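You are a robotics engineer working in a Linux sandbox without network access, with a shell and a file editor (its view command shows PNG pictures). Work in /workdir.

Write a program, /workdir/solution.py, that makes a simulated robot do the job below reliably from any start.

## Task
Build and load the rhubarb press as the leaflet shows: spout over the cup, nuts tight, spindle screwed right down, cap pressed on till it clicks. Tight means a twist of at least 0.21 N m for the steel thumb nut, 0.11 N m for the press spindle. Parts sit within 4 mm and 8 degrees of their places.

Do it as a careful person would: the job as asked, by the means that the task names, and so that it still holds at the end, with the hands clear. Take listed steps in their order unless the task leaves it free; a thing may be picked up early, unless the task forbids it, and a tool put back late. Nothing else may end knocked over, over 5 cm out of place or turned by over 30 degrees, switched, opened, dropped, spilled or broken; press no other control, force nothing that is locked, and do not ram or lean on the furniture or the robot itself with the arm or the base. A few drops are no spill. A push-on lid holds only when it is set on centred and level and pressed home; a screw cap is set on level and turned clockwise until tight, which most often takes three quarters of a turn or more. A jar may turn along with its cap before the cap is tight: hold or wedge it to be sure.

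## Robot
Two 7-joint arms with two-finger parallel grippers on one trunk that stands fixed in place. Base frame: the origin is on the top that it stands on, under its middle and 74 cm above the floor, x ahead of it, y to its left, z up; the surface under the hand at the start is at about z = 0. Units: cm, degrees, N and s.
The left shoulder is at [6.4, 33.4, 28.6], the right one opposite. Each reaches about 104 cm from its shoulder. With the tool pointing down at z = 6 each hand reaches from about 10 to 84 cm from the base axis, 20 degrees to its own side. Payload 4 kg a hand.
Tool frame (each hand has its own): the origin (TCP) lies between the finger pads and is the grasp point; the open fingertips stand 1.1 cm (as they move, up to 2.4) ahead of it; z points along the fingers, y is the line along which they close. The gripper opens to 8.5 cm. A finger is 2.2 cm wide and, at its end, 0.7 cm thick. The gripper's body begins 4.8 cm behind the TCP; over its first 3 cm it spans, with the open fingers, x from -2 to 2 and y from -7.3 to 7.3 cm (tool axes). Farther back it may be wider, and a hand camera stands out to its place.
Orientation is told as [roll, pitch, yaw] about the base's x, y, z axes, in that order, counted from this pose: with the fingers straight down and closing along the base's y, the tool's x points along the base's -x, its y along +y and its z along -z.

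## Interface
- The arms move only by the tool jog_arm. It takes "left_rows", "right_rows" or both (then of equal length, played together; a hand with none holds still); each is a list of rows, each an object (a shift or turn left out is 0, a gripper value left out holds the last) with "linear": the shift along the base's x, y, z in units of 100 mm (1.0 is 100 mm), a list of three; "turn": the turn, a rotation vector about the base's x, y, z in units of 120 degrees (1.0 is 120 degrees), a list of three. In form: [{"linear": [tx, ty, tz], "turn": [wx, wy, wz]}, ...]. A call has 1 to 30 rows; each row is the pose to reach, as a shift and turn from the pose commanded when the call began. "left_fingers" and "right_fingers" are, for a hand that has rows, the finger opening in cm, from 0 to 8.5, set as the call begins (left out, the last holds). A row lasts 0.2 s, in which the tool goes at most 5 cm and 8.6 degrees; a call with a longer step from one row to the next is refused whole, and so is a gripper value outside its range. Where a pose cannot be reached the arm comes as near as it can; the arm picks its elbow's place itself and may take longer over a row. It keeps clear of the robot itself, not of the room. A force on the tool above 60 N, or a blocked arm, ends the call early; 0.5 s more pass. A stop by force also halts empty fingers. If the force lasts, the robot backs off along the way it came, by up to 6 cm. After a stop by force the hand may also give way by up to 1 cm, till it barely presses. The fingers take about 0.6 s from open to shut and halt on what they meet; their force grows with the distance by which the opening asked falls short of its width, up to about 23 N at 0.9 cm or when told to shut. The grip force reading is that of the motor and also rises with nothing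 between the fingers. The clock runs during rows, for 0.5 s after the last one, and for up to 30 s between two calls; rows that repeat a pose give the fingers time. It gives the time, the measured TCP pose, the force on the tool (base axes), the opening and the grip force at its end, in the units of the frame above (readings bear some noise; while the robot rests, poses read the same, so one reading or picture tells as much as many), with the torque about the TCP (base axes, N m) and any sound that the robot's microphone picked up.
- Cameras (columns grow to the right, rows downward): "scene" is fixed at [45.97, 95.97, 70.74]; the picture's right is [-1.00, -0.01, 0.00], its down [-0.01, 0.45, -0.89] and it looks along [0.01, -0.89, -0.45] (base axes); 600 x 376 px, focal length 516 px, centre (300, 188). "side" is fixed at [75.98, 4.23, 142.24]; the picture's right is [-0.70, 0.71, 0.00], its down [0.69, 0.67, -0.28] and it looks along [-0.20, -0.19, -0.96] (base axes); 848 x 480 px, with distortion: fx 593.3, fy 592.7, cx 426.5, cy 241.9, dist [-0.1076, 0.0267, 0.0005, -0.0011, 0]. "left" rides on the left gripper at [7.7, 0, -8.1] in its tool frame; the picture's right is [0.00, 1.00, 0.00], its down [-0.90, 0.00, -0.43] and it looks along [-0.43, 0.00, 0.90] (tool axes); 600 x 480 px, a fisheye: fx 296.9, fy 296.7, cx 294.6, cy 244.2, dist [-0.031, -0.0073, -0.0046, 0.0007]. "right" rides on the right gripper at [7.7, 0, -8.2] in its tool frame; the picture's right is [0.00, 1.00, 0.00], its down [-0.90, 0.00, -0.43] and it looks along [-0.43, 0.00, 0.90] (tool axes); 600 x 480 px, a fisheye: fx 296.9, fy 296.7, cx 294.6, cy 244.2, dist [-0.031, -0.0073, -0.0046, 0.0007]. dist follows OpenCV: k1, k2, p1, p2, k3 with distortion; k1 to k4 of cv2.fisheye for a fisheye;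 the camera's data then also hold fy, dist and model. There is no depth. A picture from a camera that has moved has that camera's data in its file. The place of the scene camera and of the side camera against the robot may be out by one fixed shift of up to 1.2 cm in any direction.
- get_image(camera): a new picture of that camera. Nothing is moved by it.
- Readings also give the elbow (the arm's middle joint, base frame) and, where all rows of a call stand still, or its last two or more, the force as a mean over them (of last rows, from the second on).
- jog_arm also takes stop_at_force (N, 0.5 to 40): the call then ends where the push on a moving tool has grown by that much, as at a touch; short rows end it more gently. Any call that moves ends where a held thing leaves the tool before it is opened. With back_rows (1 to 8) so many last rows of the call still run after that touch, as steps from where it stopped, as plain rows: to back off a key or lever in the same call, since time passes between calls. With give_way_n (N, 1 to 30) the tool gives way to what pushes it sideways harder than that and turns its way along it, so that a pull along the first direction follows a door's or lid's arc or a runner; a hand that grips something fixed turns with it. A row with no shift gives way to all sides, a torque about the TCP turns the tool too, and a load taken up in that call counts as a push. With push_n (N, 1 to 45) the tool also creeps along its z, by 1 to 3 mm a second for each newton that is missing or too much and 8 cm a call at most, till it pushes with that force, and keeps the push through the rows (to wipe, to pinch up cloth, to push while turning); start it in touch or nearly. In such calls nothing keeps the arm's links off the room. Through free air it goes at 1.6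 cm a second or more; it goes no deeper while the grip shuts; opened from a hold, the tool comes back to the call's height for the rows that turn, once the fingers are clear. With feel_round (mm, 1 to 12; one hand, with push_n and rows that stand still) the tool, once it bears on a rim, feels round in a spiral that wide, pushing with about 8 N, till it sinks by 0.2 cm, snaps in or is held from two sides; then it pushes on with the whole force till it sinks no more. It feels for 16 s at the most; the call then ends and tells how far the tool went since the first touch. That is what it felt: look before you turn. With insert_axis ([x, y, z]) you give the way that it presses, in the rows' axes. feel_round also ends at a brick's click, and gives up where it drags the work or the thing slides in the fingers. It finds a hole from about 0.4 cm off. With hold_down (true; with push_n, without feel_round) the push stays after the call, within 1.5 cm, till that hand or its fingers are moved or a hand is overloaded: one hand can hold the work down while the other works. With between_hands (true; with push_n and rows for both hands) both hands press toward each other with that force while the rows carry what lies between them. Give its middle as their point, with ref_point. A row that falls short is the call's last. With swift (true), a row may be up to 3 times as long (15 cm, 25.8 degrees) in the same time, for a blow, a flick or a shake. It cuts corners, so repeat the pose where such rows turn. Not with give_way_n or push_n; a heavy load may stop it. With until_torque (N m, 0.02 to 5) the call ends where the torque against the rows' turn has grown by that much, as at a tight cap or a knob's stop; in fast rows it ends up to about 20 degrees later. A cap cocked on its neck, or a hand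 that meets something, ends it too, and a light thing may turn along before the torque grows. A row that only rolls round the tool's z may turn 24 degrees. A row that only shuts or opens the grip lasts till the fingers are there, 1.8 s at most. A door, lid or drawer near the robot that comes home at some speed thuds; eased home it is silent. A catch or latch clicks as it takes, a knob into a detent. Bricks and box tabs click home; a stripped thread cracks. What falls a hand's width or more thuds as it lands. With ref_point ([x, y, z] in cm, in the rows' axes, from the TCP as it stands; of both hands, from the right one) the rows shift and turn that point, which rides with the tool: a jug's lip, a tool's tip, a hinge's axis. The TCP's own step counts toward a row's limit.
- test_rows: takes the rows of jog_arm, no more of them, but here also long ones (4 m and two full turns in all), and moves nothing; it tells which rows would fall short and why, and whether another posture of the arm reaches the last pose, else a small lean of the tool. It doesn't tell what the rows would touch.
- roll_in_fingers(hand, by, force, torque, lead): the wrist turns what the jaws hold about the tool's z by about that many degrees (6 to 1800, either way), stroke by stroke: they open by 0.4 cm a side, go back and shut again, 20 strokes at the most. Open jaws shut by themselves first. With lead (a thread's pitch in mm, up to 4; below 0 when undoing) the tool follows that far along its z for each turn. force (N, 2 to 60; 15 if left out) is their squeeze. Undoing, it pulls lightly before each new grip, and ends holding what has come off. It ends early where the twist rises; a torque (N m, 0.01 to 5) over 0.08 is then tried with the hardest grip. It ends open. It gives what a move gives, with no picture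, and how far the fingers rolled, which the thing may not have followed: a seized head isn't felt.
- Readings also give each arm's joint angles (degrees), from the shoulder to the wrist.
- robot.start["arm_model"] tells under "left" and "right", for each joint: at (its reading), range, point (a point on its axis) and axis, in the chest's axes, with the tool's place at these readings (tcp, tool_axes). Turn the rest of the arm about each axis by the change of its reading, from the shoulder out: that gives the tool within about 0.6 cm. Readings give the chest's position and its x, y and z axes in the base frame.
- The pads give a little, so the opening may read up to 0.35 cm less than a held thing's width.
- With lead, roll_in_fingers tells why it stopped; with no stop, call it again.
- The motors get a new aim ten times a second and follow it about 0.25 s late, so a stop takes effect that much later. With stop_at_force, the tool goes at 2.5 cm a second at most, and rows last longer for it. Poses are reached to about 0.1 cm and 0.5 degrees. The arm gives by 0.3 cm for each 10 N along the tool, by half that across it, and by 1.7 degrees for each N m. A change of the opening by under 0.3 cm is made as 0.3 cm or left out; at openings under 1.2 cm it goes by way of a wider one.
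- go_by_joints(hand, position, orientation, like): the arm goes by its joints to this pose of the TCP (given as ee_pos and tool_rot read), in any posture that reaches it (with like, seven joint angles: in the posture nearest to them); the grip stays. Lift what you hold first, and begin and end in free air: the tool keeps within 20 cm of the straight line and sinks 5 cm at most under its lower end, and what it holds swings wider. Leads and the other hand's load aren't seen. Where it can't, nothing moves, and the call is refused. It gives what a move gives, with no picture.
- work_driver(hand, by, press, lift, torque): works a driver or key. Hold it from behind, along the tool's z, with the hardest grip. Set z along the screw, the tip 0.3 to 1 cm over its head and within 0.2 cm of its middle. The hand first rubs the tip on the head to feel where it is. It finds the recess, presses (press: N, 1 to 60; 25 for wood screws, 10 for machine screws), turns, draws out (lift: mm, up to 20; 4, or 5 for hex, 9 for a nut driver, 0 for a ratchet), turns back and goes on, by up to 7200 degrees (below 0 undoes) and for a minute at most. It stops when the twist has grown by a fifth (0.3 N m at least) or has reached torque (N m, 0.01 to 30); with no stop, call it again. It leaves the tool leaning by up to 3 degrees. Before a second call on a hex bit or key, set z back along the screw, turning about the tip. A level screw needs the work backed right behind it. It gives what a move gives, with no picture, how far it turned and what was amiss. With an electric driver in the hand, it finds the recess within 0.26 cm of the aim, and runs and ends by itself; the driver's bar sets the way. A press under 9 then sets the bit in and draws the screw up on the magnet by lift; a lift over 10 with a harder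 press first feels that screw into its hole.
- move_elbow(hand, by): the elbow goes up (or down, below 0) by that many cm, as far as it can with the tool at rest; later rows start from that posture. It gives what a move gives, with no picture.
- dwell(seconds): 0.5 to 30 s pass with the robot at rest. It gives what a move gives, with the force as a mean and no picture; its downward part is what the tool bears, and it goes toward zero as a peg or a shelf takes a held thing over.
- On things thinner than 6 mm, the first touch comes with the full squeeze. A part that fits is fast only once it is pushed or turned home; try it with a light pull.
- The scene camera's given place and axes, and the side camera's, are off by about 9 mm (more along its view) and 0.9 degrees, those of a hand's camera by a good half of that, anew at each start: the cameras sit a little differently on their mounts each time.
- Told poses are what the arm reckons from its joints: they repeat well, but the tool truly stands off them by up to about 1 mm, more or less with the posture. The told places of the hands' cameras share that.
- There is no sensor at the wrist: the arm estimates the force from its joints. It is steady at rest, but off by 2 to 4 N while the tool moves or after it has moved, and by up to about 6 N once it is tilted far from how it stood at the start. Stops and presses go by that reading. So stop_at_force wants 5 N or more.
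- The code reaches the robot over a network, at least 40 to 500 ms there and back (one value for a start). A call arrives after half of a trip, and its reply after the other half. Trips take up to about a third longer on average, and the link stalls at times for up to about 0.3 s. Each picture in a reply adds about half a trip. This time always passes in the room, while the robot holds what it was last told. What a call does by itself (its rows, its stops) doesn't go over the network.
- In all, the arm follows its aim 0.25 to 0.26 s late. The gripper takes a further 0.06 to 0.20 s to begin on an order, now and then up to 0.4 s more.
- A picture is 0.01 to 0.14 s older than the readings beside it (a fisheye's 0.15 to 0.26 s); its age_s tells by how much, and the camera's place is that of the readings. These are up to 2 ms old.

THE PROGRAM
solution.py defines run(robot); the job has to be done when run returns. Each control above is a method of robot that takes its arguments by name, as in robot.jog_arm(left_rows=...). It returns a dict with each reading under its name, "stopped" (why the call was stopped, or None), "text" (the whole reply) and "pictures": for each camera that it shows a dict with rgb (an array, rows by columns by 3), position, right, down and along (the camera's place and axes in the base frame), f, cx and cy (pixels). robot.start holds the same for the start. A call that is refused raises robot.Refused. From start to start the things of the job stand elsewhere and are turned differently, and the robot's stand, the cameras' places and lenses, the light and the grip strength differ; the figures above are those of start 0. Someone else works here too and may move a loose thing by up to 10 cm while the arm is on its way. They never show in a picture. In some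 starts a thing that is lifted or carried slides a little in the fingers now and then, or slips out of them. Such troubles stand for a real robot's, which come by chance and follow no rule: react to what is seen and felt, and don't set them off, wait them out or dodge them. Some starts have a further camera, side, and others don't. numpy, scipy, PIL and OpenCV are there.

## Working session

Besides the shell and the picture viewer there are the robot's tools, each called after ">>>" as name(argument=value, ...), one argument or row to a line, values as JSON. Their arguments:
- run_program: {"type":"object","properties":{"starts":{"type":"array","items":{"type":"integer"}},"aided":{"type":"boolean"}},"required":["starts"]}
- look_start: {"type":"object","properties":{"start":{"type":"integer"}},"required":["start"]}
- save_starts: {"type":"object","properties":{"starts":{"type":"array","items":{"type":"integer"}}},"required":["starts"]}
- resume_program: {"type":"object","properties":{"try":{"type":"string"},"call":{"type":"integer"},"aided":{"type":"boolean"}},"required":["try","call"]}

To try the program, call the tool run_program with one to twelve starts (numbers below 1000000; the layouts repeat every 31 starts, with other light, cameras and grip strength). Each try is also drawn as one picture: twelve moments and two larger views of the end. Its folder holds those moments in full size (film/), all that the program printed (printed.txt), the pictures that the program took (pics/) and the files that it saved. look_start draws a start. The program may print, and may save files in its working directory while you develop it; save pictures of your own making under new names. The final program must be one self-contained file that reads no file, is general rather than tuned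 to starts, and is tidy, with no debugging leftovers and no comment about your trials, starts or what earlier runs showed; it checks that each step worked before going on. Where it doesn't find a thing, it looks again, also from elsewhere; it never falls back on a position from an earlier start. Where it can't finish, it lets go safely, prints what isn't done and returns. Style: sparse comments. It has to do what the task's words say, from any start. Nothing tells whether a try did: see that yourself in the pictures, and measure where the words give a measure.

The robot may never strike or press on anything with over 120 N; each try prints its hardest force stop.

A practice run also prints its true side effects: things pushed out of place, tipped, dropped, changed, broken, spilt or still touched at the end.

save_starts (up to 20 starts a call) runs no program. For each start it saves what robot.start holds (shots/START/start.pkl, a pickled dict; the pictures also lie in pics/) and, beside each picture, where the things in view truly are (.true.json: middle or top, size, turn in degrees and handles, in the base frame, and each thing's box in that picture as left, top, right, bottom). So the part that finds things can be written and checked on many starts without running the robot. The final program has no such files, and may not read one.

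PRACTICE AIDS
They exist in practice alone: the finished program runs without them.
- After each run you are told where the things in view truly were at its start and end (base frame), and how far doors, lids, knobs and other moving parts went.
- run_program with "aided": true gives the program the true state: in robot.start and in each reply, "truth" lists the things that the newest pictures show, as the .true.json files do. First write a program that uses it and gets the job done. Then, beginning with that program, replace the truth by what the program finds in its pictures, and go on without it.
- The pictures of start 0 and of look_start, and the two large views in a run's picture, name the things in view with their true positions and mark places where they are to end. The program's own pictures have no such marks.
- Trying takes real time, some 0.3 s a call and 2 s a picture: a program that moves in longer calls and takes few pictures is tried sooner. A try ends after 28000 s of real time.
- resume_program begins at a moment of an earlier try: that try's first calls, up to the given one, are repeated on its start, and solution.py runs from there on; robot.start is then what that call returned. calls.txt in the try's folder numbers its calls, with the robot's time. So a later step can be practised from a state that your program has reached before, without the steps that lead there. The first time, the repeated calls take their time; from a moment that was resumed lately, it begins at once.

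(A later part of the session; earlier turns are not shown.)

```bash
cd /workdir; ls; ls src dev runs; cat src/a_geom.py src/b_arm.py src/c_view.py
```

```text
dev
pics
runs
shots
solution.py
src
start0
dev:
base0.py
ct.npy
ex_base.py
lib.py
meas.py
mont.py
mount0.npy
mount1.npy
pk.py
t1.py

runs:
003_start0
004_start3
005_start0
006_start0
007_start0
008_start0

src:
a_geom.py
b_arm.py
c_view.py
d_shapes.py
g_world.py
"""Builds and loads the rhubarb press, in the leaflet's order. Lengths are in cm."""
import itertools
import math

import cv2
import numpy as np
from scipy import ndimage
from scipy.spatial.transform import Rotation

# ---------------------------------------------------------------- frames

DOWN = np.diag([-1.0, 1.0, -1.0])
UP = np.array([0.0, 0.0, 1.0])


def unit(v):
    v = np.asarray(v, float)
    return v / np.maximum(np.linalg.norm(v, axis=-1, keepdims=True), 1e-12)


def wrap(angle, period=360.0):
    return (angle + period / 2) % period - period / 2


def heading(v):
    return math.degrees(math.atan2(v[1], v[0]))


def rot(axis, degrees):
    return Rotation.from_rotvec(np.eye(3)["xyz".index(axis)] * degrees, degrees=True).as_matrix()


def frame(place=(0, 0, 0), axes=np.eye(3)):
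    T = np.eye(4)
    T[:3, :3], T[:3, 3] = axes, place
    return T


def flat(x, y, z=0.0, yaw=0.0):
    return frame((x, y, z), rot("z", yaw))


def twist(v):
    """Frame from a shift and a rotation vector in radians."""
    return frame(v[:3], Rotation.from_rotvec(v[3:]).as_matrix())


def inv(T):
    return frame(-T[:3, :3].T @ T[:3, 3], T[:3, :3].T)


def apply(T, points):
    return np.asarray(points, float) @ T[:3, :3].T + T[:3, 3]


def shifted(T, by):
    return frame(T[:3, 3] + by, T[:3, :3])


def raised(T, dz):
    return shifted(T, UP * dz)


def yaw_of(T):
    return heading(T[:3, 0])


def lean_of(T):
    return math.degrees(math.acos(np.clip(T[2, 2], -1, 1)))


def turn_between(A, B):
    return Rotation.from_matrix(B[:3, :3] @ A[:3, :3].T).as_rotvec(degrees=True)


def apart(A, B):
    return float(np.linalg.norm(A[:2, 3] - B[:2, 3]))


def between(A, B, t):
    R = Rotation.from_rotvec(turn_between(A, B) * t, degrees=True).as_matrix()
    return frame(A[:3, 3] + t * (B[:3, 3] - A[:3, 3]), R @ A[:3, :3])


def tool_frame(place, yaw, pitch=0.0):
    """Tool pose whose camera looks toward yaw; a pitch below 0 swings the fingers that way too."""
    return frame(place, rot("z", yaw) @ rot("y", pitch) @ DOWN)


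def reading_frame(reply, side):
    R = Rotation.from_euler("xyz", reply[side + "_tool_rot"], degrees=True).as_matrix()
    return frame(reply[side + "_ee_pos"], R @ DOWN)


# ---------------------------------------------------------------- arm model

class Arm:
    """Kinematics of one arm, for many postures at a time."""

    def __init__(self, start, side):
        model = start["arm_model"][side]
        chest = frame(start["chest position"], np.array(start["chest axes"]).T)
        self.at = np.array(model["at"])
        self.low, self.high = np.array(model["range"]).T
        self.points = apply(chest, model["point"])
        self.axes = unit(np.array(model["axis"]) @ chest[:3, :3].T)
        self.tool = chest @ frame(model["tcp"], Rotation.from_matrix(np.array(model["tool_axes"]).T).as_matrix())
        self.cross = np.array([np.cross(np.eye(3), a) for a in self.axes])
        tool, points, axes = (v[0] for v in self.chain(np.zeros((1, 7))))
        self.sign = np.sign([axes[i, 1 if i % 2 else 2] for i in range(7)])
        self.straight = tool[:3, :3]
        self.shoulder = np.array([*points[0, :2], points[1, 2]])
        self.upper, self.fore = points[3, 2] - points[1, 2], points[5, 2] - points[3, 2]
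        self.wrist = tool[2, 3] - points[5, 2]

    def chain(self, q):
        """Tool frames, and the points and axes of the joints."""
        a = np.radians(np.atleast_2d(q) - self.at)
        n = len(a)
        R, t = np.tile(np.eye(3), (n, 1, 1)), np.zeros((n, 3))
        points, axes = np.empty((n, 7, 3)), np.empty((n, 7, 3))
        for i, K in enumerate(self.cross):
            points[:, i], axes[:, i] = R @ self.points[i] + t, R @ self.axes[i]
            R = R @ (np.eye(3) + np.sin(a[:, i, None, None]) * K + (1 - np.cos(a[:, i, None, None])) * (K @ K))
            t = points[:, i] - R @ self.points[i]
        T = np.tile(np.eye(4), (n, 1, 1))
        T[:, :3, :3], T[:, :3, 3] = R, t
        return T @ self.tool, points, axes

    def refine(self, q, goals, free=np.ones(7), rounds=8):
        """Postures near q that reach the goals, and which of them do."""
        q = np.array(q, float)
        for _ in range(rounds + 1):
            T, points, axes = self.chain(q)
            turn = Rotation.from_matrix(goals[:, :3, :3] @ T[:, :3, :3].transpose(0, 2, 1)).as_rotvec()
            error = np.hstack([goals[:, :3, 3] - T[:, :3, 3], 30 * turn])
            miss = np.linalg.norm(error, axis=1)
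            if miss.max() < 0.02:
                break
            J = np.concatenate([np.cross(axes, T[:, None, :3, 3] - points), 30 * axes], 2) * free[:, None]
            step = J @ np.linalg.solve(J.transpose(0, 2, 1) @ J + 0.3 * np.eye(6), error[..., None])
            q += np.clip(np.degrees(step[..., 0]), -20, 20)
        return q, miss < 0.1

    def solve(self, goals, swivel=0.0, flip=False):
        """Elbow-up postures with the third joint at swivel, and how far they keep from their limits."""
        goals = np.asarray(goals).reshape(-1, 4, 4)
        w = goals[:, :3, 3] - self.wrist * goals[:, :3, 2] - self.shoulder
        bend = np.arccos(np.clip(((w ** 2).sum(1) - self.upper ** 2 - self.fore ** 2) / (2 * self.upper * self.fore), -1, 1))
        s = math.radians(swivel)
        a, b, c = self.fore * np.sin(bend) * math.cos(s), self.fore * np.sin(bend) * math.sin(s), self.upper + self.fore * np.cos(bend)
        lift = np.arccos(np.clip(w[:, 2] / np.hypot(a, c), -1, 1)) - np.arctan2(a, c)
        swing = np.arctan2(w[:, 1], w[:, 0]) - np.arctan2(b, a * np.cos(lift) + c * np.sin(lift))
        forearm = Rotation.from_euler("ZYZ", np.c_[swing, lift, np.full(len(w), s)]) * Rotation.from_euler("Y", bend[:, None])
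        M = forearm.as_matrix().transpose(0, 2, 1) @ goals[:, :3, :3] @ self.straight.T
        roll = np.arctan2(M[:, 1, 2], M[:, 0, 2])
        roll = np.where((np.abs(roll) > math.pi / 2) != flip, roll - np.copysign(math.pi, roll), roll)
        M = Rotation.from_euler("Z", -roll[:, None]).as_matrix() @ M
        q = np.degrees(np.c_[swing, lift, np.full(len(w), s), bend, roll,
                             np.arctan2(M[:, 0, 2], M[:, 2, 2]), np.arctan2(M[:, 1, 0], M[:, 1, 1])]) * self.sign
        q, ok = self.refine(q, goals, np.array([1, 1, 0, 1, 1, 1, 1.0]))
        q = wrap(q)
        return q, np.where(ok, self.slack(q), -1.0)

    def slack(self, q):
        """Least room to a joint limit, as a share of the room wanted."""
        wanted = np.array([10, 8, 10, 2.5, 10, 4, 12.0])
        room = np.minimum(q - self.low, self.high - q)
        room[..., 3] = np.minimum(self.high[3] - q[..., 3], (q[..., 3] - 12) / 4)
        return (room / wanted).min(-1)


# ---------------------------------------------------------------- pictures

class View:
    """One picture with its camera; tool and gap are those of the hand that carries it."""

    def __init__(self, picture, mount=np.eye(4), tool=None, gap=None):
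        self.rgb = np.ascontiguousarray(picture["rgb"][..., :3], np.float32)
        axes = Rotation.from_matrix(np.c_[picture["right"], picture["down"], picture["along"]]).as_matrix()
        self.told = frame(picture["position"], axes)
        self.pose = self.told @ mount
        self.f = np.array([picture["f"], picture.get("fy", picture["f"])])
        self.centre = np.array([picture["cx"], picture["cy"]]) - 0.5
        self.dist = np.array(picture.get("dist", np.zeros(5)))
        self.fisheye = picture.get("model") == "fisheye"
        self.tool, self.gap = tool, gap
        self.size = np.array(self.rgb.shape[1::-1])

    def lens(self, c):
        """Pixels of points given in the camera's frame; far outside the picture where not seen."""
        r, k = np.hypot(c[..., 0], c[..., 1]) + 1e-9, self.dist
        angle = np.arctan2(r, c[..., 2])
        if self.fisheye:
            s = angle ** 2
            xy = c[..., :2] * (angle * (1 + s * (k[0] + s * (k[1] + s * (k[2] + s * k[3])))) / r)[..., None]
        else:
            xy = c[..., :2] / np.maximum(c[..., 2:], 1e-6)
            s = (xy ** 2).sum(-1, keepdims=True)
            xy = xy * (1 + s * (k[0] + s * k[1]))
        return np.where((angle < (1.05 if self.fisheye else 0.85))[..., None], xy * self.f + self.centre, -1e4)

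    def project(self, points):
        return self.lens(apply(inv(self.pose), points))

    def inside(self, pixels, border=2):
        return ((pixels >= border) & (pixels <= self.size - 1 - border)).all(-1)

    def sample(self, pixels, image=None):
        image = self.rgb if image is None else image
        pixels = np.asarray(pixels, np.float32)
        grid = pixels.reshape(len(pixels), -1, 2)
        values = cv2.remap(image, grid, None, cv2.INTER_LINEAR, borderMode=cv2.BORDER_REPLICATE)
        return values.reshape(pixels.shape[:-1] + image.shape[2:])
```

```bash
cd /workdir; cat src/d_shapes.py src/g_world.py; cat dev/lib.py dev/pk.py dev/ex_base.py
```

```text
# ---------------------------------------------------------------- shapes

class Solid:
    """A box, or a tube along its own z where a bore is given."""

    def __init__(self, pose, half, bore=None):
        self.pose, self.back, self.half, self.bore = pose, inv(pose), np.array(half, float), bore

    def distance(self, points):
        p = apply(self.back, points)
        d = np.abs(p) - self.half
        if self.bore is not None:
            r = np.hypot(p[..., 0], p[..., 1])
            d[..., 0] = np.maximum(r - self.half[0], self.bore - r) if self.bore else r - self.half[0]
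            d = d[..., ::2]
        return np.linalg.norm(np.maximum(d, 0), axis=-1) + np.minimum(d.max(-1), 0)

    def hides(self, eye, points, grow):
        p = apply(self.back, points)
        d = apply(self.back, eye) - p
        d[np.abs(d) < 1e-9] = 1e-9
        half = self.half + grow
        a, b = (-half - p) / d, (half - p) / d
        near, far = np.maximum(np.minimum(a, b).max(-1), 0), np.minimum(np.maximum(a, b).min(-1), 1)
        if self.bore is None:
            return near < far
        p, d = p[..., :2], d[..., :2]
        closest = np.clip(-(p * d).sum(-1) / (d * d).sum(-1), near, far)
        r = [np.linalg.norm(p + t[..., None] * d, axis=-1) for t in (closest, near, far)]
        return (near < far) & (r[0] < half[0]) & (np.maximum(r[1], r[2]) > self.bore - grow)

    def cloud(self):
        p = np.array(list(itertools.product(*(np.linspace(-h, h, 2 + int(1.6 * h)) for h in self.half))))
        if self.bore is not None:
            r = np.hypot(p[:, 0], p[:, 1]) + 1e-9
            p[:, :2] *= (np.clip(r, self.bore, self.half[0]) / r)[:, None]
        return apply(self.pose, p)


def tube(r, z0, z1, bore=0.0, x=0.0, y=0.0):
    return Solid(flat(x, y, (z0 + z1) / 2), (r, r, (z1 - z0) / 2), bore)


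def box(hx, hy, z0, z1, x=0.0, y=0.0, yaw=0.0):
    return Solid(flat(x, y, (z0 + z1) / 2, yaw), (hx, hy, (z1 - z0) / 2))


def circle(r, z, x=0.0, y=0.0, span=(0, 360)):
    """Edge samples: rows of a point and the edge's direction there."""
    n = max(4, int((span[1] - span[0]) / 360 * min(16 + 16 * r, 72)))
    a = np.radians(span[0] + (np.arange(n) + 0.5) / n * (span[1] - span[0]))
    return np.c_[x + r * np.cos(a), y + r * np.sin(a), np.full(n, z), -np.sin(a), np.cos(a), np.zeros(n)]


def segment(a, b, spacing=0.4):
    a, b = np.array(a, float), np.array(b, float)
    n = max(3, int(np.linalg.norm(b - a) / spacing))
    return np.c_[a + (np.arange(n)[:, None] + 1) / (n + 1) * (b - a), np.tile(unit(b - a), (n, 1))]


def rectangle(hx, hy, z, trim=0.0, spacing=0.4):
    return np.vstack([segment((trim - hx, s * hy, z), (hx - trim, s * hy, z), spacing) for s in (1, -1)]
                     + [segment((s * hx, trim - hy, z), (s * hx, hy - trim, z), spacing / 2) for s in (1, -1)])


def outline(points, closed=True):
    points = np.array(points, float)
    return np.c_[points, unit(np.roll(points, -1, 0) - np.roll(points, 1, 0))][slice(None) if closed else slice(1, -1)]


class Shape:
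    """Solids for clearance and hiding; edges and rods (x, y, r, z0, z1) for fitting to pictures."""

    def __init__(self, solids, edges=(), rods=()):
        self.solids, self.rods = solids, rods
        self.edges = np.vstack([np.zeros((0, 6)), *edges])
        self.cloud = np.vstack([s.cloud() for s in solids])
        low, high = self.cloud.min(0), self.cloud.max(0)
        self.middle, self.reach = (low + high) / 2, np.linalg.norm(high - low) / 2

    def edges_from(self, eye):
        lines = [self.edges]
        for x, y, r, z0, z1 in self.rods:
            toward = math.atan2(eye[1] - y, eye[0] - x)
            spread = math.acos(min(1.0, r / max(math.hypot(eye[0] - x, eye[1] - y), 1e-6)))
            for a in (toward - spread, toward + spread):
                at = (x + r * math.cos(a), y + r * math.sin(a))
                lines.append(segment((*at, z0), (*at, z1), min(0.4, (z1 - z0) / 8)))
        return np.vstack(lines)

    def hides(self, eye, points, grow=-0.04):
        return np.any([s.hides(eye, points, grow) for s in self.solids], 0)


POST_X, SHOULDER_Z, STUD_Z, BED_Z, PLATE_Z, CUP_Y = 8.3, 15.85, 18.4, 5.6, 0.9, -9.45
LEAFLET_LEAN = frame(axes=rot("x", 63.0))


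def base_shape():
    solids = [box(10, 5.25, 0, PLATE_Z, y=0.75), box(3.6, 4.25, 0, PLATE_Z, y=-8.75), tube(4.0, PLATE_Z, 4.6),
              tube(5.8, 4.6, BED_Z), box(9.9, 1.5, 3.8, BED_Z), tube(3.2, PLATE_Z, 1.4, 2.9, y=CUP_Y)]
    solids += [box(0.4, 0.6, 4.6, 6.5, 6.05 * math.cos(a), 6.05 * math.sin(a), math.degrees(a))
               for a in np.radians([45, 135, 225, 315])]
    edges = [segment((-3, -12.95, PLATE_Z), (3, -12.95, PLATE_Z)), circle(5.8, BED_Z, span=(55, 125)),
             circle(5.8, BED_Z, span=(235, 305))]
    rods = []
    for s in (1, -1):
        solids += [box(5.3, 2.5, 0, PLATE_Z, s * 4.8, -7.25, s * 53), tube(0.8, BED_Z, SHOULDER_Z, x=s * POST_X),
                   tube(0.4, SHOULDER_Z, STUD_Z, x=s * POST_X)]
        edges += [segment((s * 9.96, 5, PLATE_Z), (s * 9.96, -4, PLATE_Z)), segment((s * 2, 5.98, PLATE_Z), (s * 9, 5.98, PLATE_Z)),
                  segment((s * 9.96, -4.52, PLATE_Z), (s * 3.63, -12.93, PLATE_Z)),
                  circle(0.8, SHOULDER_Z, s * POST_X)[::2], circle(0.39, STUD_Z, s * POST_X)[::2]]
        edges += [segment((s * 6, t * 1.5, BED_Z), (s * 9.6, t * 1.5, BED_Z), 0.6) for t in (1, -1)]
        rods += [(s * POST_X, 0, 0.8, 9.0, 15.5), (s * POST_X, 0, 0.39, 16.4, 18.3)]
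    return Shape(solids, edges, rods)


def bag_outline(z, size=2.7):
    a = np.radians(np.arange(0, 360, 6))
    r = size / (np.abs(np.cos(a)) ** 3.3 + np.abs(np.sin(a)) ** 3.3) ** (1 / 3.3)
    return np.c_[r * np.cos(a), r * np.sin(a), np.full(len(a), z)]


def basket_shape():
    edges = []
    for a in np.arange(16) * 22.5:
        top = np.vstack([segment((r, -0.62, 5.8), (r, 0.62, 5.8)) for r in (3.7, 4.27)]
                        + [segment((3.7, y, 5.8), (4.27, y, 5.8))[1:2] for y in (-0.62, 0.62)])
        edges.append((top.reshape(-1, 3) @ rot("z", a).T).reshape(-1, 6))
    return Shape([tube(4.25, 0, 5.8, 3.72), tube(4.4, 0.5, 5.2, 4.0)], edges)


def leaflet_shape():
    board = rectangle(21, 14.85, 0, spacing=2.0) + [0, 14.85, 0, 0, 0, 0]
    return Shape([Solid(LEAFLET_LEAN @ flat(0, 14.85, -0.2), (21, 14.85, 0.2)), box(21, 6, 0, 12, y=13.3)],
                 [(board.reshape(-1, 3) @ LEAFLET_LEAN[:3, :3].T).reshape(-1, 6)])


SHAPES = {
    "base": base_shape(),
    "cup": Shape([tube(2.7, 0, 3.6, 2.4), tube(2.7, 0, 0.4)], [circle(2.7, 3.6), circle(2.39, 3.6)]),
    "strainer": Shape([tube(2.85, 1.85, 2.65, 2.55), tube(2.1, 0, 1.85)],
                      [circle(2.86, 2.65), circle(2.54, 2.65), circle(2.0, 1.82)]),
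    "pan": Shape([tube(5.5, 0, 2.2, 5.25), tube(5.5, 0, 0.25), box(0.95, 1.4, 0, 1.4, y=-6.8)],
                 [circle(5.5, 2.2, span=(-78, 258)), circle(5.25, 2.2, span=(-78, 258)),
                  *(segment((x, -5.5, 2.2), (x, -8.2, 1.1), 0.25) for x in (-0.95, 0.95))]),
    "basket": basket_shape(),
    "bag": Shape([tube(2.65, 0, 1.5), box(2.1, 2.1, 0, 1.5)], [outline(bag_outline(1.25))]),
    "disc": Shape([tube(2.9, 0, 0.9)], [circle(2.9, 0.9)]),
    "plate": Shape([tube(3.55, 0, 1.0), tube(1.4, 1.0, 2.8)], [circle(3.55, 1.0), circle(1.39, 2.8)], [(0, 0, 1.4, 1.2, 2.7)]),
    "beam": Shape([box(9.9, 1.7, 0, 1.8)],
                  [rectangle(9.9, 1.7, 1.8), circle(0.62, 1.8), circle(0.47, 1.8, POST_X), circle(0.47, 1.8, -POST_X)]),
    "nut": Shape([tube(1.45, 0, 1.6)], [circle(1.45, 1.6), circle(0.4, 1.6)]),
    "spindle": Shape([tube(0.6, 0, 4.1), tube(1.5, 4.1, 5.5), box(0.48, 0.48, 5.5, 6.8), tube(0.3, 6.8, 7.7)],
                     [circle(1.5, 4.1), circle(1.5, 5.5), circle(0.55, 0)],
                     [(0, 0, 0.57, 0.2, 4.0), (0, 0, 1.5, 4.1, 5.5), (0, 0, 0.3, 6.8, 7.6)]),
    "handle": Shape([box(5.2, 1.08, 0, 1.3)], [rectangle(5.2, 1.09, 1.3, 0.45), rectangle(0.52, 0.52, 1.3, spacing=0.2)]),
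    "cap": Shape([tube(1.08, 0, 1.4)], [circle(1.09, 1.4), circle(1.09, 0.05)], [(0, 0, 1.1, 0.1, 1.3)]),
    "holder": Shape([box(2.2, 2.2, 0, 4.5)], [rectangle(2.2, 2.2, 4.5, spacing=0.3), circle(0.68, 4.5)]),
    "leaflet": leaflet_shape(),
}


def tip_lead(gap):
    """How far the fingertips stand ahead of the TCP."""
    return 2.4 - 5.715 + math.sqrt(5.715 ** 2 - (gap / 2 - 0.6) ** 2)


def finger_shape(gap):
    tip, y = tip_lead(gap), gap / 2
    solids, edges = [box(2, 7.5, -8, tip - 3.85)], []
    for s in (1, -1):
        solids += [box(1.1, 0.31, tip - 3.8, tip - 0.3, y=s * (y + 0.31)), box(0.75, 0.31, tip - 3.8, tip, y=s * (y + 0.31)),
                   box(0.75, 0.32, tip - 3.8, tip - 0.65, y=s * (y + 0.93))]
        edges += [segment((1.1, s * (y + dy), tip - 3.7), (1.1, s * (y + dy), tip - 0.5), 0.25) for dy in (0.07, 0.58)]
        edges += [segment((1.1, s * (y + 0.12), z), (1.1, s * (y + 0.53), z)) for z in (tip - 3.8, tip - 0.45)]
    return Shape(solids, edges)


def hand_balls(gap):
    """Gripper and hand camera as rows of x, y, z and radius, in the tool frame."""
    tip, y = tip_lead(gap), gap / 2
    balls = [(0, 0, -6.6, 1.9), (0, 0, -11, 3.9), (8.1, 0, -8.9, 2.2), (5.3, 0, -10.8, 1.2)]
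    balls += [(0, 0, -z, 4.8) for z in (15, 19, 23, 27)]
    for s in (1, -1):
        balls += [(x, s * (y + 0.33), tip - dz, 0.33) for x in (-0.75, 0, 0.75) for dz in (0.36, 1.1, 2.0, 3.0)]
        balls += [(x, s * (y + 0.9), tip - dz, 0.38) for x in (-0.4, 0.4) for dz in (1.05, 2.0, 3.0)]
        elbow, hip = np.array([y + 2.35, tip - 5.0]), np.array([6.15 + 0.06 * gap, -6.5 - 0.27 * gap])
        balls += [(x, s * (y + 0.8), tip - 4.3, 0.75) for x in (-1.2, 0, 1.2)]
        for t in np.linspace(0, 1, 4):
            link = elbow + t * (hip - elbow)
            balls += [(x, s * link[0], link[1], 0.85) for x in (-0.8, 0.8)]
        balls += [(0, s * 2.4, -7.5, 2.1), (-4.2, s * 1.1, -8.5, 1.6), (6.0, s * 2.8, -15.2, 2.3)]
    return np.array(balls)


# ---------------------------------------------------------------- the room and paths through it

def kind_of(name):
    return name.rstrip("0123456789")


class World:
    """Where things are, and how much room there is among them."""

    def __init__(self):
        self.poses = {}
        self.fixtures = []
        self.clutter = None

    def things(self, skip=()):
        return [(SHAPES[kind_of(name)], pose) for name, pose in self.poses.items() if name not in skip]

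    def clearance(self, points, radii, skip=(), table=True, most=4.0):
        """Least distance to anything, for each row of balls."""
        room = np.minimum(points[..., 2], most + radii) if table else np.broadcast_to(most + radii, points.shape[:-1]).copy()
        if self.clutter is not None:
            room = np.minimum(room, self.clutter(points))
        for shape, pose in self.things(skip) + [(shape, np.eye(4)) for shape in self.fixtures]:
            near = np.linalg.norm(points - apply(pose, shape.middle), axis=-1) < shape.reach + most + radii
            if near.any():
                local = apply(inv(pose), points[near])
                room[near] = np.minimum(room[near], np.min([s.distance(local) for s in shape.solids], 0))
        return (room - radii).min(-1)

    def hidden(self, eye, points, skip=()):
        hidden = np.zeros(len(points), bool)
        for shape, pose in self.things(skip):
            back = inv(pose)
            hidden |= shape.hides(apply(back, eye), apply(back, points), 0.03)
        return hidden


def carry(poses, points):
    return np.einsum("nij,mj->nmi", poses[:, :3, :3], points) + poses[:, None, :3, 3]


def link_clearance(arm, world, q):
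    joints = arm.chain(q)[1]
    t = np.linspace(0, 1, 7)[None, :, None]
    links = np.hstack([joints[:, 1:2] + t[:, 2:] * (joints[:, 3:4] - joints[:, 1:2]), joints[:, 3:4] + t * (joints[:, 5:6] - joints[:, 3:4])])
    return world.clearance(links, np.full(links.shape[1], 5.0))


def plan_path(arm, world, balls, start, goal, skip=(), margin=2.0):
    """Clear ways from one posture to another, as lists of postures, the cheapest first."""
    def room(q):
        hand = world.clearance(carry(arm.chain(q)[0], balls[:, :3]), balls[:, 3], skip)
        return np.minimum(hand, link_clearance(arm, world, q))

    known = {}

    def clear(a, b):
        key = (a.tobytes(), b.tobytes())
        if key not in known:
            ends = arm.chain([a, b])[0]
            n = 3 + int(np.abs(a - b).max() / 6 + np.linalg.norm(ends[0, :3, 3] - ends[1, :3, 3]) / 1.5)
            r = room(np.linspace(a, b, n))
            wanted = np.full(n, margin)
            for end, posture in ((0, start), (-1, goal)):
                if (a, b)[end] is posture:
                    wanted = np.minimum(wanted, r[end] - 0.1 + 0.4 * np.abs(np.linspace(0, 1, n) + end) * margin)
            known[key] = bool((r >= wanted).all())
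        return known[key]

    def above(q):
        T = arm.chain(q)[0][0]
        w = T[:3, 3] - arm.wrist * T[:3, 2] - arm.shoulder
        inward = unit([w[0], w[1], 0]) * np.clip((50 - math.hypot(w[0], w[1])) / 30, -0.7, 0.7)
        lifts = [(dz, pull) for dz in (3, 7, 12, 18, 26) for pull in (0, 1)]
        goals = np.array([shifted(T, dz * (UP + pull * inward)) for dz, pull in lifts])
        found, ok = arm.refine(np.tile(q, (len(goals), 1)), goals, np.array([1, 1, 0, 1, 1, 1, 1.0]), 15)
        ok &= (arm.slack(found) > 0.3) & (np.abs(found - q).max(1) < 70)
        return [(0, q)] + [(dz + pull, f) for (dz, pull), f, good in zip(lifts, found, ok) if good]

    for (_, a), (_, b) in sorted(itertools.product(above(start), above(goal)), key=lambda ab: ab[0][0] + ab[1][0]):
        if (a is start or clear(start, a)) and (b is goal or clear(b, goal)) and clear(a, b):
            yield [q for q in (a, b) if q is not start and q is not goal] + [goal]


import sys,pickle,time,glob,json
sys.path.insert(0,'/workdir/dev')
from pk import *
for _f in sorted(glob.glob('/workdir/src/[a-x]_*.py')): exec(compile(open(_f).read(),_f,'exec'))
np.set_printoptions(precision=2,suppress=True,linewidth=170)
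import sys,pickle,cv2,numpy as np
def montage(ims,cols,out,labels=None):
    h=max(i.shape[0] for i in ims); w=max(i.shape[1] for i in ims)
    W=np.zeros((h*((len(ims)+cols-1)//cols),w*cols,3),np.uint8)
    for k,i in enumerate(ims):
        i=np.ascontiguousarray(i).copy()
        if labels: cv2.putText(i,str(labels[k]),(3,14),0,.5,(255,255,0),1)
        W[k//cols*h:k//cols*h+i.shape[0],k%cols*w:k%cols*w+i.shape[1]]=i
    cv2.imwrite(out,W[:,:,::-1])
def pic(e): return list(e['pictures'].values())[0]
def crop(im,c,r,sc):
    M=np.float32([[sc,0,(r-c[0])*sc],[0,sc,(r-c[1])*sc]])
    return cv2.warpAffine(im,M,(int(2*r*sc),int(2*r*sc)),flags=cv2.INTER_CUBIC)
import pickle
CAM=frame((7.7,0,-8.15),np.array([[0,1,0],[-.9027,0,-.4304],[-.4304,0,.9027]]).T)
class Bot:
    def __init__(s,robot):
        s.r=robot; s.last=robot.start; s.arm={h:Arm(robot.start,h) for h in('left','right')}; s.log={}
    def pose(s,h): return reading_frame(s.last,h)
    def q(s,h): return np.array(s.last[h+'_joint angles'])
    def line(s,h,G,step=4.,**kw):
        A=s.pose(h); d=G[:3,3]-A[:3,3]; w=turn_between(A,G)
        n=int(max(1,np.ceil(np.linalg.norm(d)/step),np.ceil(np.linalg.norm(w)/8)))
        rows=[{'linear':list(d*(i+1)/n/10),'turn':list(w*(i+1)/n/120)} for i in range(n)]
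        s.last=s.r.jog_arm(**{h+'_rows':rows},**kw); return s.last
    def joints(s,h,G):
        for sw in (0,20,-20,40,-40,60,-60):
            q,sl=s.arm[h].solve(G,sw)
            if sl[0]>0.6: break
        else:
            print('no IK'); return False
        t=s.last['clock']; q0=s.q(h)
        try: s.last=s.r.go_by_joints(hand=h,position=list(G[:3,3]),orientation=list(Rotation.from_matrix(G[:3,:3]@DOWN).as_euler('xyz',degrees=True)),like=list(q[0]))
        except s.r.Refused as e: print('refused',e); return False
        print('joints',q[0].round(),(s.q(h)-q[0]).round(1),'dq',np.abs(q0-q[0]).max().round(),'t',round(s.last['clock']-t,1),(s.pose(h)[:3,3]-G[:3,3]).round(2),s.last['stopped']); return True
    def safe(s,h,G,zs=27):
        A=s.pose(h)
        if A[2,3]<zs: s.line(h,raised(A,zs-A[2,3]))
        if not s.joints(h,raised(G,max(0,zs-G[2,3]))): return False
        s.line(h,G); return True
    def snap(s,c,name):
        r=s.r.get_image(camera=c); s.log[name]=dict(r); s.log[name]['pose']={k:v for k,v in s.last.items() if k!='pictures'}
    def dump(s,f): pickle.dump(s.log,open(f,'wb'))
def looking(at,yaw,pitch,dist):
    T=tool_frame((0,0,0),yaw,pitch); C=T@CAM
    return shifted(T,np.array(at)-dist*C[:3,2]-C[:3,3])
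def truths(r):
    T={}
    for t in r['truth']:
        n=t['name'].split()[-1]
        T[n+('2' if n in T else '')]=t
    return T
```

```bash
cd /workdir; cat dev/meas.py; cat solution.py | tail -80; cat shots/0/pics/*scene*.true.json | head -120
```

```text
exec(open('/workdir/dev/lib.py').read())
from scipy.optimize import least_squares
def circ(x,y,z,r,n=48):
    a=np.linspace(0,2*np.pi,n,endpoint=False); c,s=np.cos(a),np.sin(a)
    return np.c_[x+r*c,y+r*s,np.full(n,z)],np.c_[-s,c,0*a]
def seg(A,B,n=12):
    A,B=np.array(A,float),np.array(B,float); t=np.linspace(.1,.9,n)[:,None]
    return A+t*(B-A),np.tile(unit(B-A),(n,1))
def cat(l): return np.vstack([a for a,b in l]),np.vstack([b for a,b in l])
def search(v,P,T,reach,thr=4):
    px=v.project(P); t=unit(v.project(P+.02*T)-px); n=np.c_[t[:,1],-t[:,0]]
    s=np.arange(-reach-1,reach+1.01,.25)
    prof=sum(v.sample(px[:,None]+s[None,:,None]*n[:,None]+k*t[:,None]) for k in(-1,0,1))/3
    g=np.linalg.norm(ndimage.gaussian_filter1d(prof,2.5,axis=1,order=1),axis=2)*4
    pk=(g[:,1:-1]>=g[:,:-2])&(g[:,1:-1]>g[:,2:])&(np.abs(s[1:-1])<=reach)
    sc=np.where(pk,g[:,1:-1]*np.exp(-.5*(s[1:-1]/(reach*.7))**2),0); i=sc.argmax(1)+1; r=np.arange(len(P))
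    a,b,c=g[r,i-1],g[r,i],g[r,i+1]; off=s[i]+.25*.5*(a-c)/np.minimum(a-2*b+c,-1e-6)
    ok=v.inside(px,5)&(sc.max(1)>thr)
    return px+off[:,None]*n,n,ok
def mfit(views,model,p0,reaches=(5,3,2,1.5),mount=None,prior=None,show=None):
    """model(p,view)->P,T ; mount None -> last 6 params"""
    p=np.array(p0,float); p00=p.copy()
    def setp(p):
        M=twist(p[-6:]) if mount is None else mount
        for v in views: v.pose=v.told@M
    for reach in reaches:
        setp(p); obs=[search(v,*model(p,v),reach) for v in views]
        def res(p):
            setp(p); o=[((v.project(model(p,v)[0])-e)*n).sum(1)[ok] for v,(e,n,ok) in zip(views,obs)]
            return np.concatenate(o+([(p-p00)*prior] if prior is not None else []))
        r=least_squares(res,p,loss='cauchy',f_scale=reach*.25,x_scale='jac',max_nfev=25); p=r.x
    setp(p); print('n',len(r.fun),'med',np.median(np.abs(r.fun)).round(3))
    if show:
        ims=[]
        for v in views[:show[0]]:
            px=v.project(model(p,v)[0]); px=px[v.inside(px)]
            if not len(px): continue
            c=(px.min(0)+px.max(0))/2; rr=(px.max(0)-px.min(0)).max()/2+8; sc=show[1]/2/rr
            im=crop(v.rgb.astype(np.uint8),c,rr,sc)
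            for q in (px-c+rr)*sc: cv2.circle(im,(int(round(q[0])),int(round(q[1]))),1,(0,255,255),-1)
            ims.append(im)
        montage(ims,min(len(ims),1600//show[1]),'/workdir/pics/m1.png')
    return p
L=pickle.load(open('/workdir/runs/005_start0/ex1.pkl','rb')); L.update(pickle.load(open('/workdir/runs/007_start0/ex2.pkl','rb')))
V={k:View(pic(e),tool=reading_frame(e['pose'],'right'),gap=e['pose']['right_finger_gap']) for k,e in L.items()}
M0=twist(np.load('/workdir/dev/mount0.npy'))
for v in V.values(): v.pose=v.told@M0
def ortho(v,T,xr,yr,res,grid=1):
    xs=np.arange(xr[0],xr[1],res); ys=np.arange(yr[1],yr[0],-res); X,Y=np.meshgrid(xs,ys)
    px=v.project(apply(T,np.stack([X,Y,0*X],-1)))
    im=cv2.remap(v.rgb,px.astype(np.float32),None,cv2.INTER_CUBIC); im=(255*np.clip(im/255,0,1)**.7).astype(np.uint8)
    if grid:
        for x in np.arange(np.ceil(xr[0]),xr[1],grid):
            for y in np.arange(np.ceil(yr[0]),yr[1],grid):
                q=(int(round((x-xr[0])/res)),int(round((yr[1]-y)/res)))
                cv2.circle(im,q,2 if (x%5==0 and y%5==0) else 1,(0,255,255) if x==0 or y==0 else (255,255,0),-1)
    return im
def side(v,c):
    "vertical plane through c facing the camera"
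    n=v.pose[:3,3]-c; n[2]=0; n=unit(n); return frame(c,np.c_[np.cross(UP,n),UP,n])
M=twist(np.load('/workdir/dev/mount1.npy'))
for v in V.values(): v.pose=v.told@M
def vs(*pre): return [V[k] for k in V if k.startswith(pre)]
        s = math.radians(swivel)
        a, b, c = self.fore * np.sin(bend) * math.cos(s), self.fore * np.sin(bend) * math.sin(s), self.upper + self.fore * np.cos(bend)
        lift = np.arccos(np.clip(w[:, 2] / np.hypot(a, c), -1, 1)) - np.arctan2(a, c)
        swing = np.arctan2(w[:, 1], w[:, 0]) - np.arctan2(b, a * np.cos(lift) + c * np.sin(lift))
        forearm = Rotation.from_euler("ZYZ", np.c_[swing, lift, np.full(len(w), s)]) * Rotation.from_euler("Y", bend[:, None])
        M = forearm.as_matrix().transpose(0, 2, 1) @ goals[:, :3, :3] @ self.straight.T
        roll = np.arctan2(M[:, 1, 2], M[:, 0, 2])
        roll = np.where((np.abs(roll) > math.pi / 2) != flip, roll - np.copysign(math.pi, roll), roll)
        M = Rotation.from_euler("Z", -roll[:, None]).as_matrix() @ M
        q = np.degrees(np.c_[swing, lift, np.full(len(w), s), bend, roll,
                             np.arctan2(M[:, 0, 2], M[:, 2, 2]), np.arctan2(M[:, 1, 0], M[:, 1, 1])]) * self.sign
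        q, ok = self.refine(q, goals, np.array([1, 1, 0, 1, 1, 1, 1.0]))
        q = wrap(q)
        return q, np.where(ok, self.slack(q), -1.0)

    def slack(self, q):
        """Least room to a joint limit, as a share of the room wanted."""
        wanted = np.array([10, 8, 10, 2.5, 10, 4, 12.0])
        room = np.minimum(q - self.low, self.high - q)
        room[..., 3] = np.minimum(self.high[3] - q[..., 3], (q[..., 3] - 12) / 4)
        return (room / wanted).min(-1)


import pickle
CAM=frame((7.7,0,-8.15),np.array([[0,1,0],[-.9027,0,-.4304],[-.4304,0,.9027]]).T)
class Bot:
    def __init__(s,robot):
        s.r=robot; s.last=robot.start; s.arm={h:Arm(robot.start,h) for h in('left','right')}; s.log={}
    def pose(s,h): return reading_frame(s.last,h)
    def q(s,h): return np.array(s.last[h+'_joint angles'])
    def line(s,h,G,step=4.,**kw):
        A=s.pose(h); d=G[:3,3]-A[:3,3]; w=turn_between(A,G)
        n=int(max(1,np.ceil(np.linalg.norm(d)/step),np.ceil(np.linalg.norm(w)/8)))
        rows=[{'linear':list(d*(i+1)/n/10),'turn':list(w*(i+1)/n/120)} for i in range(n)]
        s.last=s.r.jog_arm(**{h+'_rows':rows},**kw); return s.last
    def joints(s,h,G):
        for sw in (0,20,-20,40,-40,60,-60):
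            q,sl=s.arm[h].solve(G,sw)
            if sl[0]>0.6: break
        else:
            print('no IK'); return False
        t=s.last['clock']; q0=s.q(h)
        try: s.last=s.r.go_by_joints(hand=h,position=list(G[:3,3]),orientation=list(Rotation.from_matrix(G[:3,:3]@DOWN).as_euler('xyz',degrees=True)),like=list(q[0]))
        except s.r.Refused as e: print('refused',e); return False
        print('joints',q[0].round(),(s.q(h)-q[0]).round(1),'dq',np.abs(q0-q[0]).max().round(),'t',round(s.last['clock']-t,1),(s.pose(h)[:3,3]-G[:3,3]).round(2),s.last['stopped']); return True
    def safe(s,h,G,zs=27):
        A=s.pose(h)
        if A[2,3]<zs: s.line(h,raised(A,zs-A[2,3]))
        if not s.joints(h,raised(G,max(0,zs-G[2,3]))): return False
        s.line(h,G); return True
    def snap(s,c,name):
        r=s.r.get_image(camera=c); s.log[name]=dict(r); s.log[name]['pose']={k:v for k,v in s.last.items() if k!='pictures'}
    def dump(s,f): pickle.dump(s.log,open(f,'wb'))
def looking(at,yaw,pitch,dist):
    T=tool_frame((0,0,0),yaw,pitch); C=T@CAM
    return shifted(T,np.array(at)-dist*C[:3,2]-C[:3,3])
def truths(r):
    T={}
    for t in r['truth']:
        n=t['name'].split()[-1]
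        T[n+('2' if n in T else '')]=t
    return T
def run(robot):
    np.set_printoptions(suppress=True,linewidth=200,precision=2)
    b=Bot(robot)
    b.joints('left',tool_frame((40,45,40),-60))
    G=tool_frame((55,-20,26),150); b.joints('right',G)
    def rep(tag):
        T=b.pose('right'); print(tag,T[:3,3]-G[:3,3],turn_between(G,T),b.last['right_contact_force'],b.last['right_torque'],round(b.last['clock'],1))
    def jog(rows,**kw):
        b.last=robot.jog_arm(right_rows=[{'linear':[x/10 for x in r[:3]],'turn':[x/120 for x in r[3:]]} for r in rows],**kw)
    rep('0')
    for i in range(8): jog([(.03,0,0,0,0,0)]); rep('x+.03')
    for i in range(5): jog([(0,0,0,0,0,.2)]); rep('rz+.2')
    for i in range(6): jog([(0,.03,.5,0,0,0),(0,.03,0,0,0,0)]); rep('hop y+.03')
    for i in range(4): jog([(0,0,-.1*k,0,0,0) for k in range(1,11)]); rep('down 1')
    for i in range(2): jog([(0,0,-1,0,0,0)],stop_at_force=5); rep('down 1 saf')
    for i in range(3): jog([(0,0,2,0,0,0)]); rep('up 2')
    b.last=robot.dwell(seconds=.5); rep('dwell'); print(b.last.keys())
    for k in range(3): b.joints('right',raised(G,3)); b.joints('right',G); rep('gbj')
{"time_s": 0.0, "things": [{"name": "press base", "centre": [46.7, -28.9, 9.2], "size": [20.0, 19.0, 18.4], "yaw": 135.0, "tilt": 0, "foot_top_z": [0.0, 18.4], "box": [271, 135, 352, 224]}, {"name": "juice cup", "centre": [55.0, -15.1, 1.8], "size": [5.4, 5.4, 3.6], "yaw": 80.0, "tilt": 0, "foot_top_z": [0.0, 3.6], "box": [262, 216, 283, 239]}, {"name": "juice strainer", "centre": [38.6, 0.1, 1.3], "size": [5.7, 5.7, 2.6], "yaw": 140.0, "tilt": 0, "foot_top_z": [0.0, 2.7], "box": [327, 253, 352, 273]}, {"name": "juice pan", "centre": [68.7, -35.0, 1.1], "size": [11.0, 13.7, 2.2], "yaw": -137.0, "tilt": 0, "foot_top_z": [0.0, 2.2], "box":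 [207, 180, 246, 206]}, {"name": "press basket", "centre": [81.2, -41.6, 2.9], "size": [8.8, 8.8, 5.8], "yaw": 146.0, "tilt": 0, "foot_top_z": [0.0, 5.8], "box": [175, 163, 206, 193]}, {"name": "rhubarb pulp bag", "centre": [61.4, -44.9, 0.9], "size": [5.4, 5.4, 1.8], "yaw": 146.0, "tilt": 0, "foot_top_z": [0.0, 1.8], "box": [247, 173, 268, 186]}, {"name": "drain disc", "centre": [63.4, -65.4, 0.5], "size": [5.8, 5.8, 0.9], "yaw": 34.0, "tilt": 0, "foot_top_z": [0.0, 0.9], "box": [249, 150, 266, 159]}, {"name": "rhubarb pulp bag", "centre": [34.0, -38.9, 0.9], "size": [5.4, 5.4, 1.8], "yaw": 35.0, "tilt": 0, "foot_top_z": [0.0, 1.8], "box": [339, 183, 359, 196]}, {"name": "press plate", "centre": [51.6, -50.0, 1.4], "size": [7.1, 7.1, 2.8], "yaw": -123.0, "tilt": 0, "foot_top_z": [0.0, 2.8], "box": [279, 165, 302, 180]}, {"name": "press beam", "centre": [19.4, 2.7, 0.9], "size": [19.8, 3.4, 1.8], "yaw": 26.0, "tilt": 0, "foot_top_z": [0.0, 1.8], "box": [384, 256, 466, 293]}, {"name": "press handle", "centre": [20.8, -26.4, 0.7], "size": [10.4, 2.2, 1.3], "yaw": -55.0, "tilt": 0, "foot_top_z": [0.0, 1.3], "box": [385, 201, 416, 222]}, {"name": "steel thumb nut", "centre": [31.0, -16.7, 0.8], "size": [3.0, 3.0, 1.6], "yaw": -29.0, "tilt": 0, "foot_top_z": [0.0, 1.6], "box": [360, 223, 372, 230]}, {"name": "steel thumb nut", "centre": [29.1, -23.1, 0.8], "size": [3.0, 3.0, 1.6], "yaw": -8.0, "tilt": 0, "foot_top_z": [0.0, 1.6], "box": [365, 211, 377, 221]}, {"name": "press spindle", "centre": [40.4, -12.4, 1.4], "size": [3.0, 3.0, 7.7], "yaw": 99.0, "tilt": 77, "foot_top_z": [-1.2, 3.9], "box": [322, 225, 338, 247]}, {"name": "spindle cap", "centre": [34.7, 5.6, 0.9], "size": [2.2, 2.2, 1.7], "yaw": 128.0, "tilt": 0, "foot_top_z": [0.0, 1.7], "box": [353, 276, 364, 288]}, {"name":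 "rhubarb press leaflet", "centre": [28.1, -53.8, 13.3], "size": [42.0, 19.3, 26.5], "yaw": 135.0, "tilt": 0, "foot_top_z": [0.0, 26.5], "box": [297, 74, 438, 203]}]}
```

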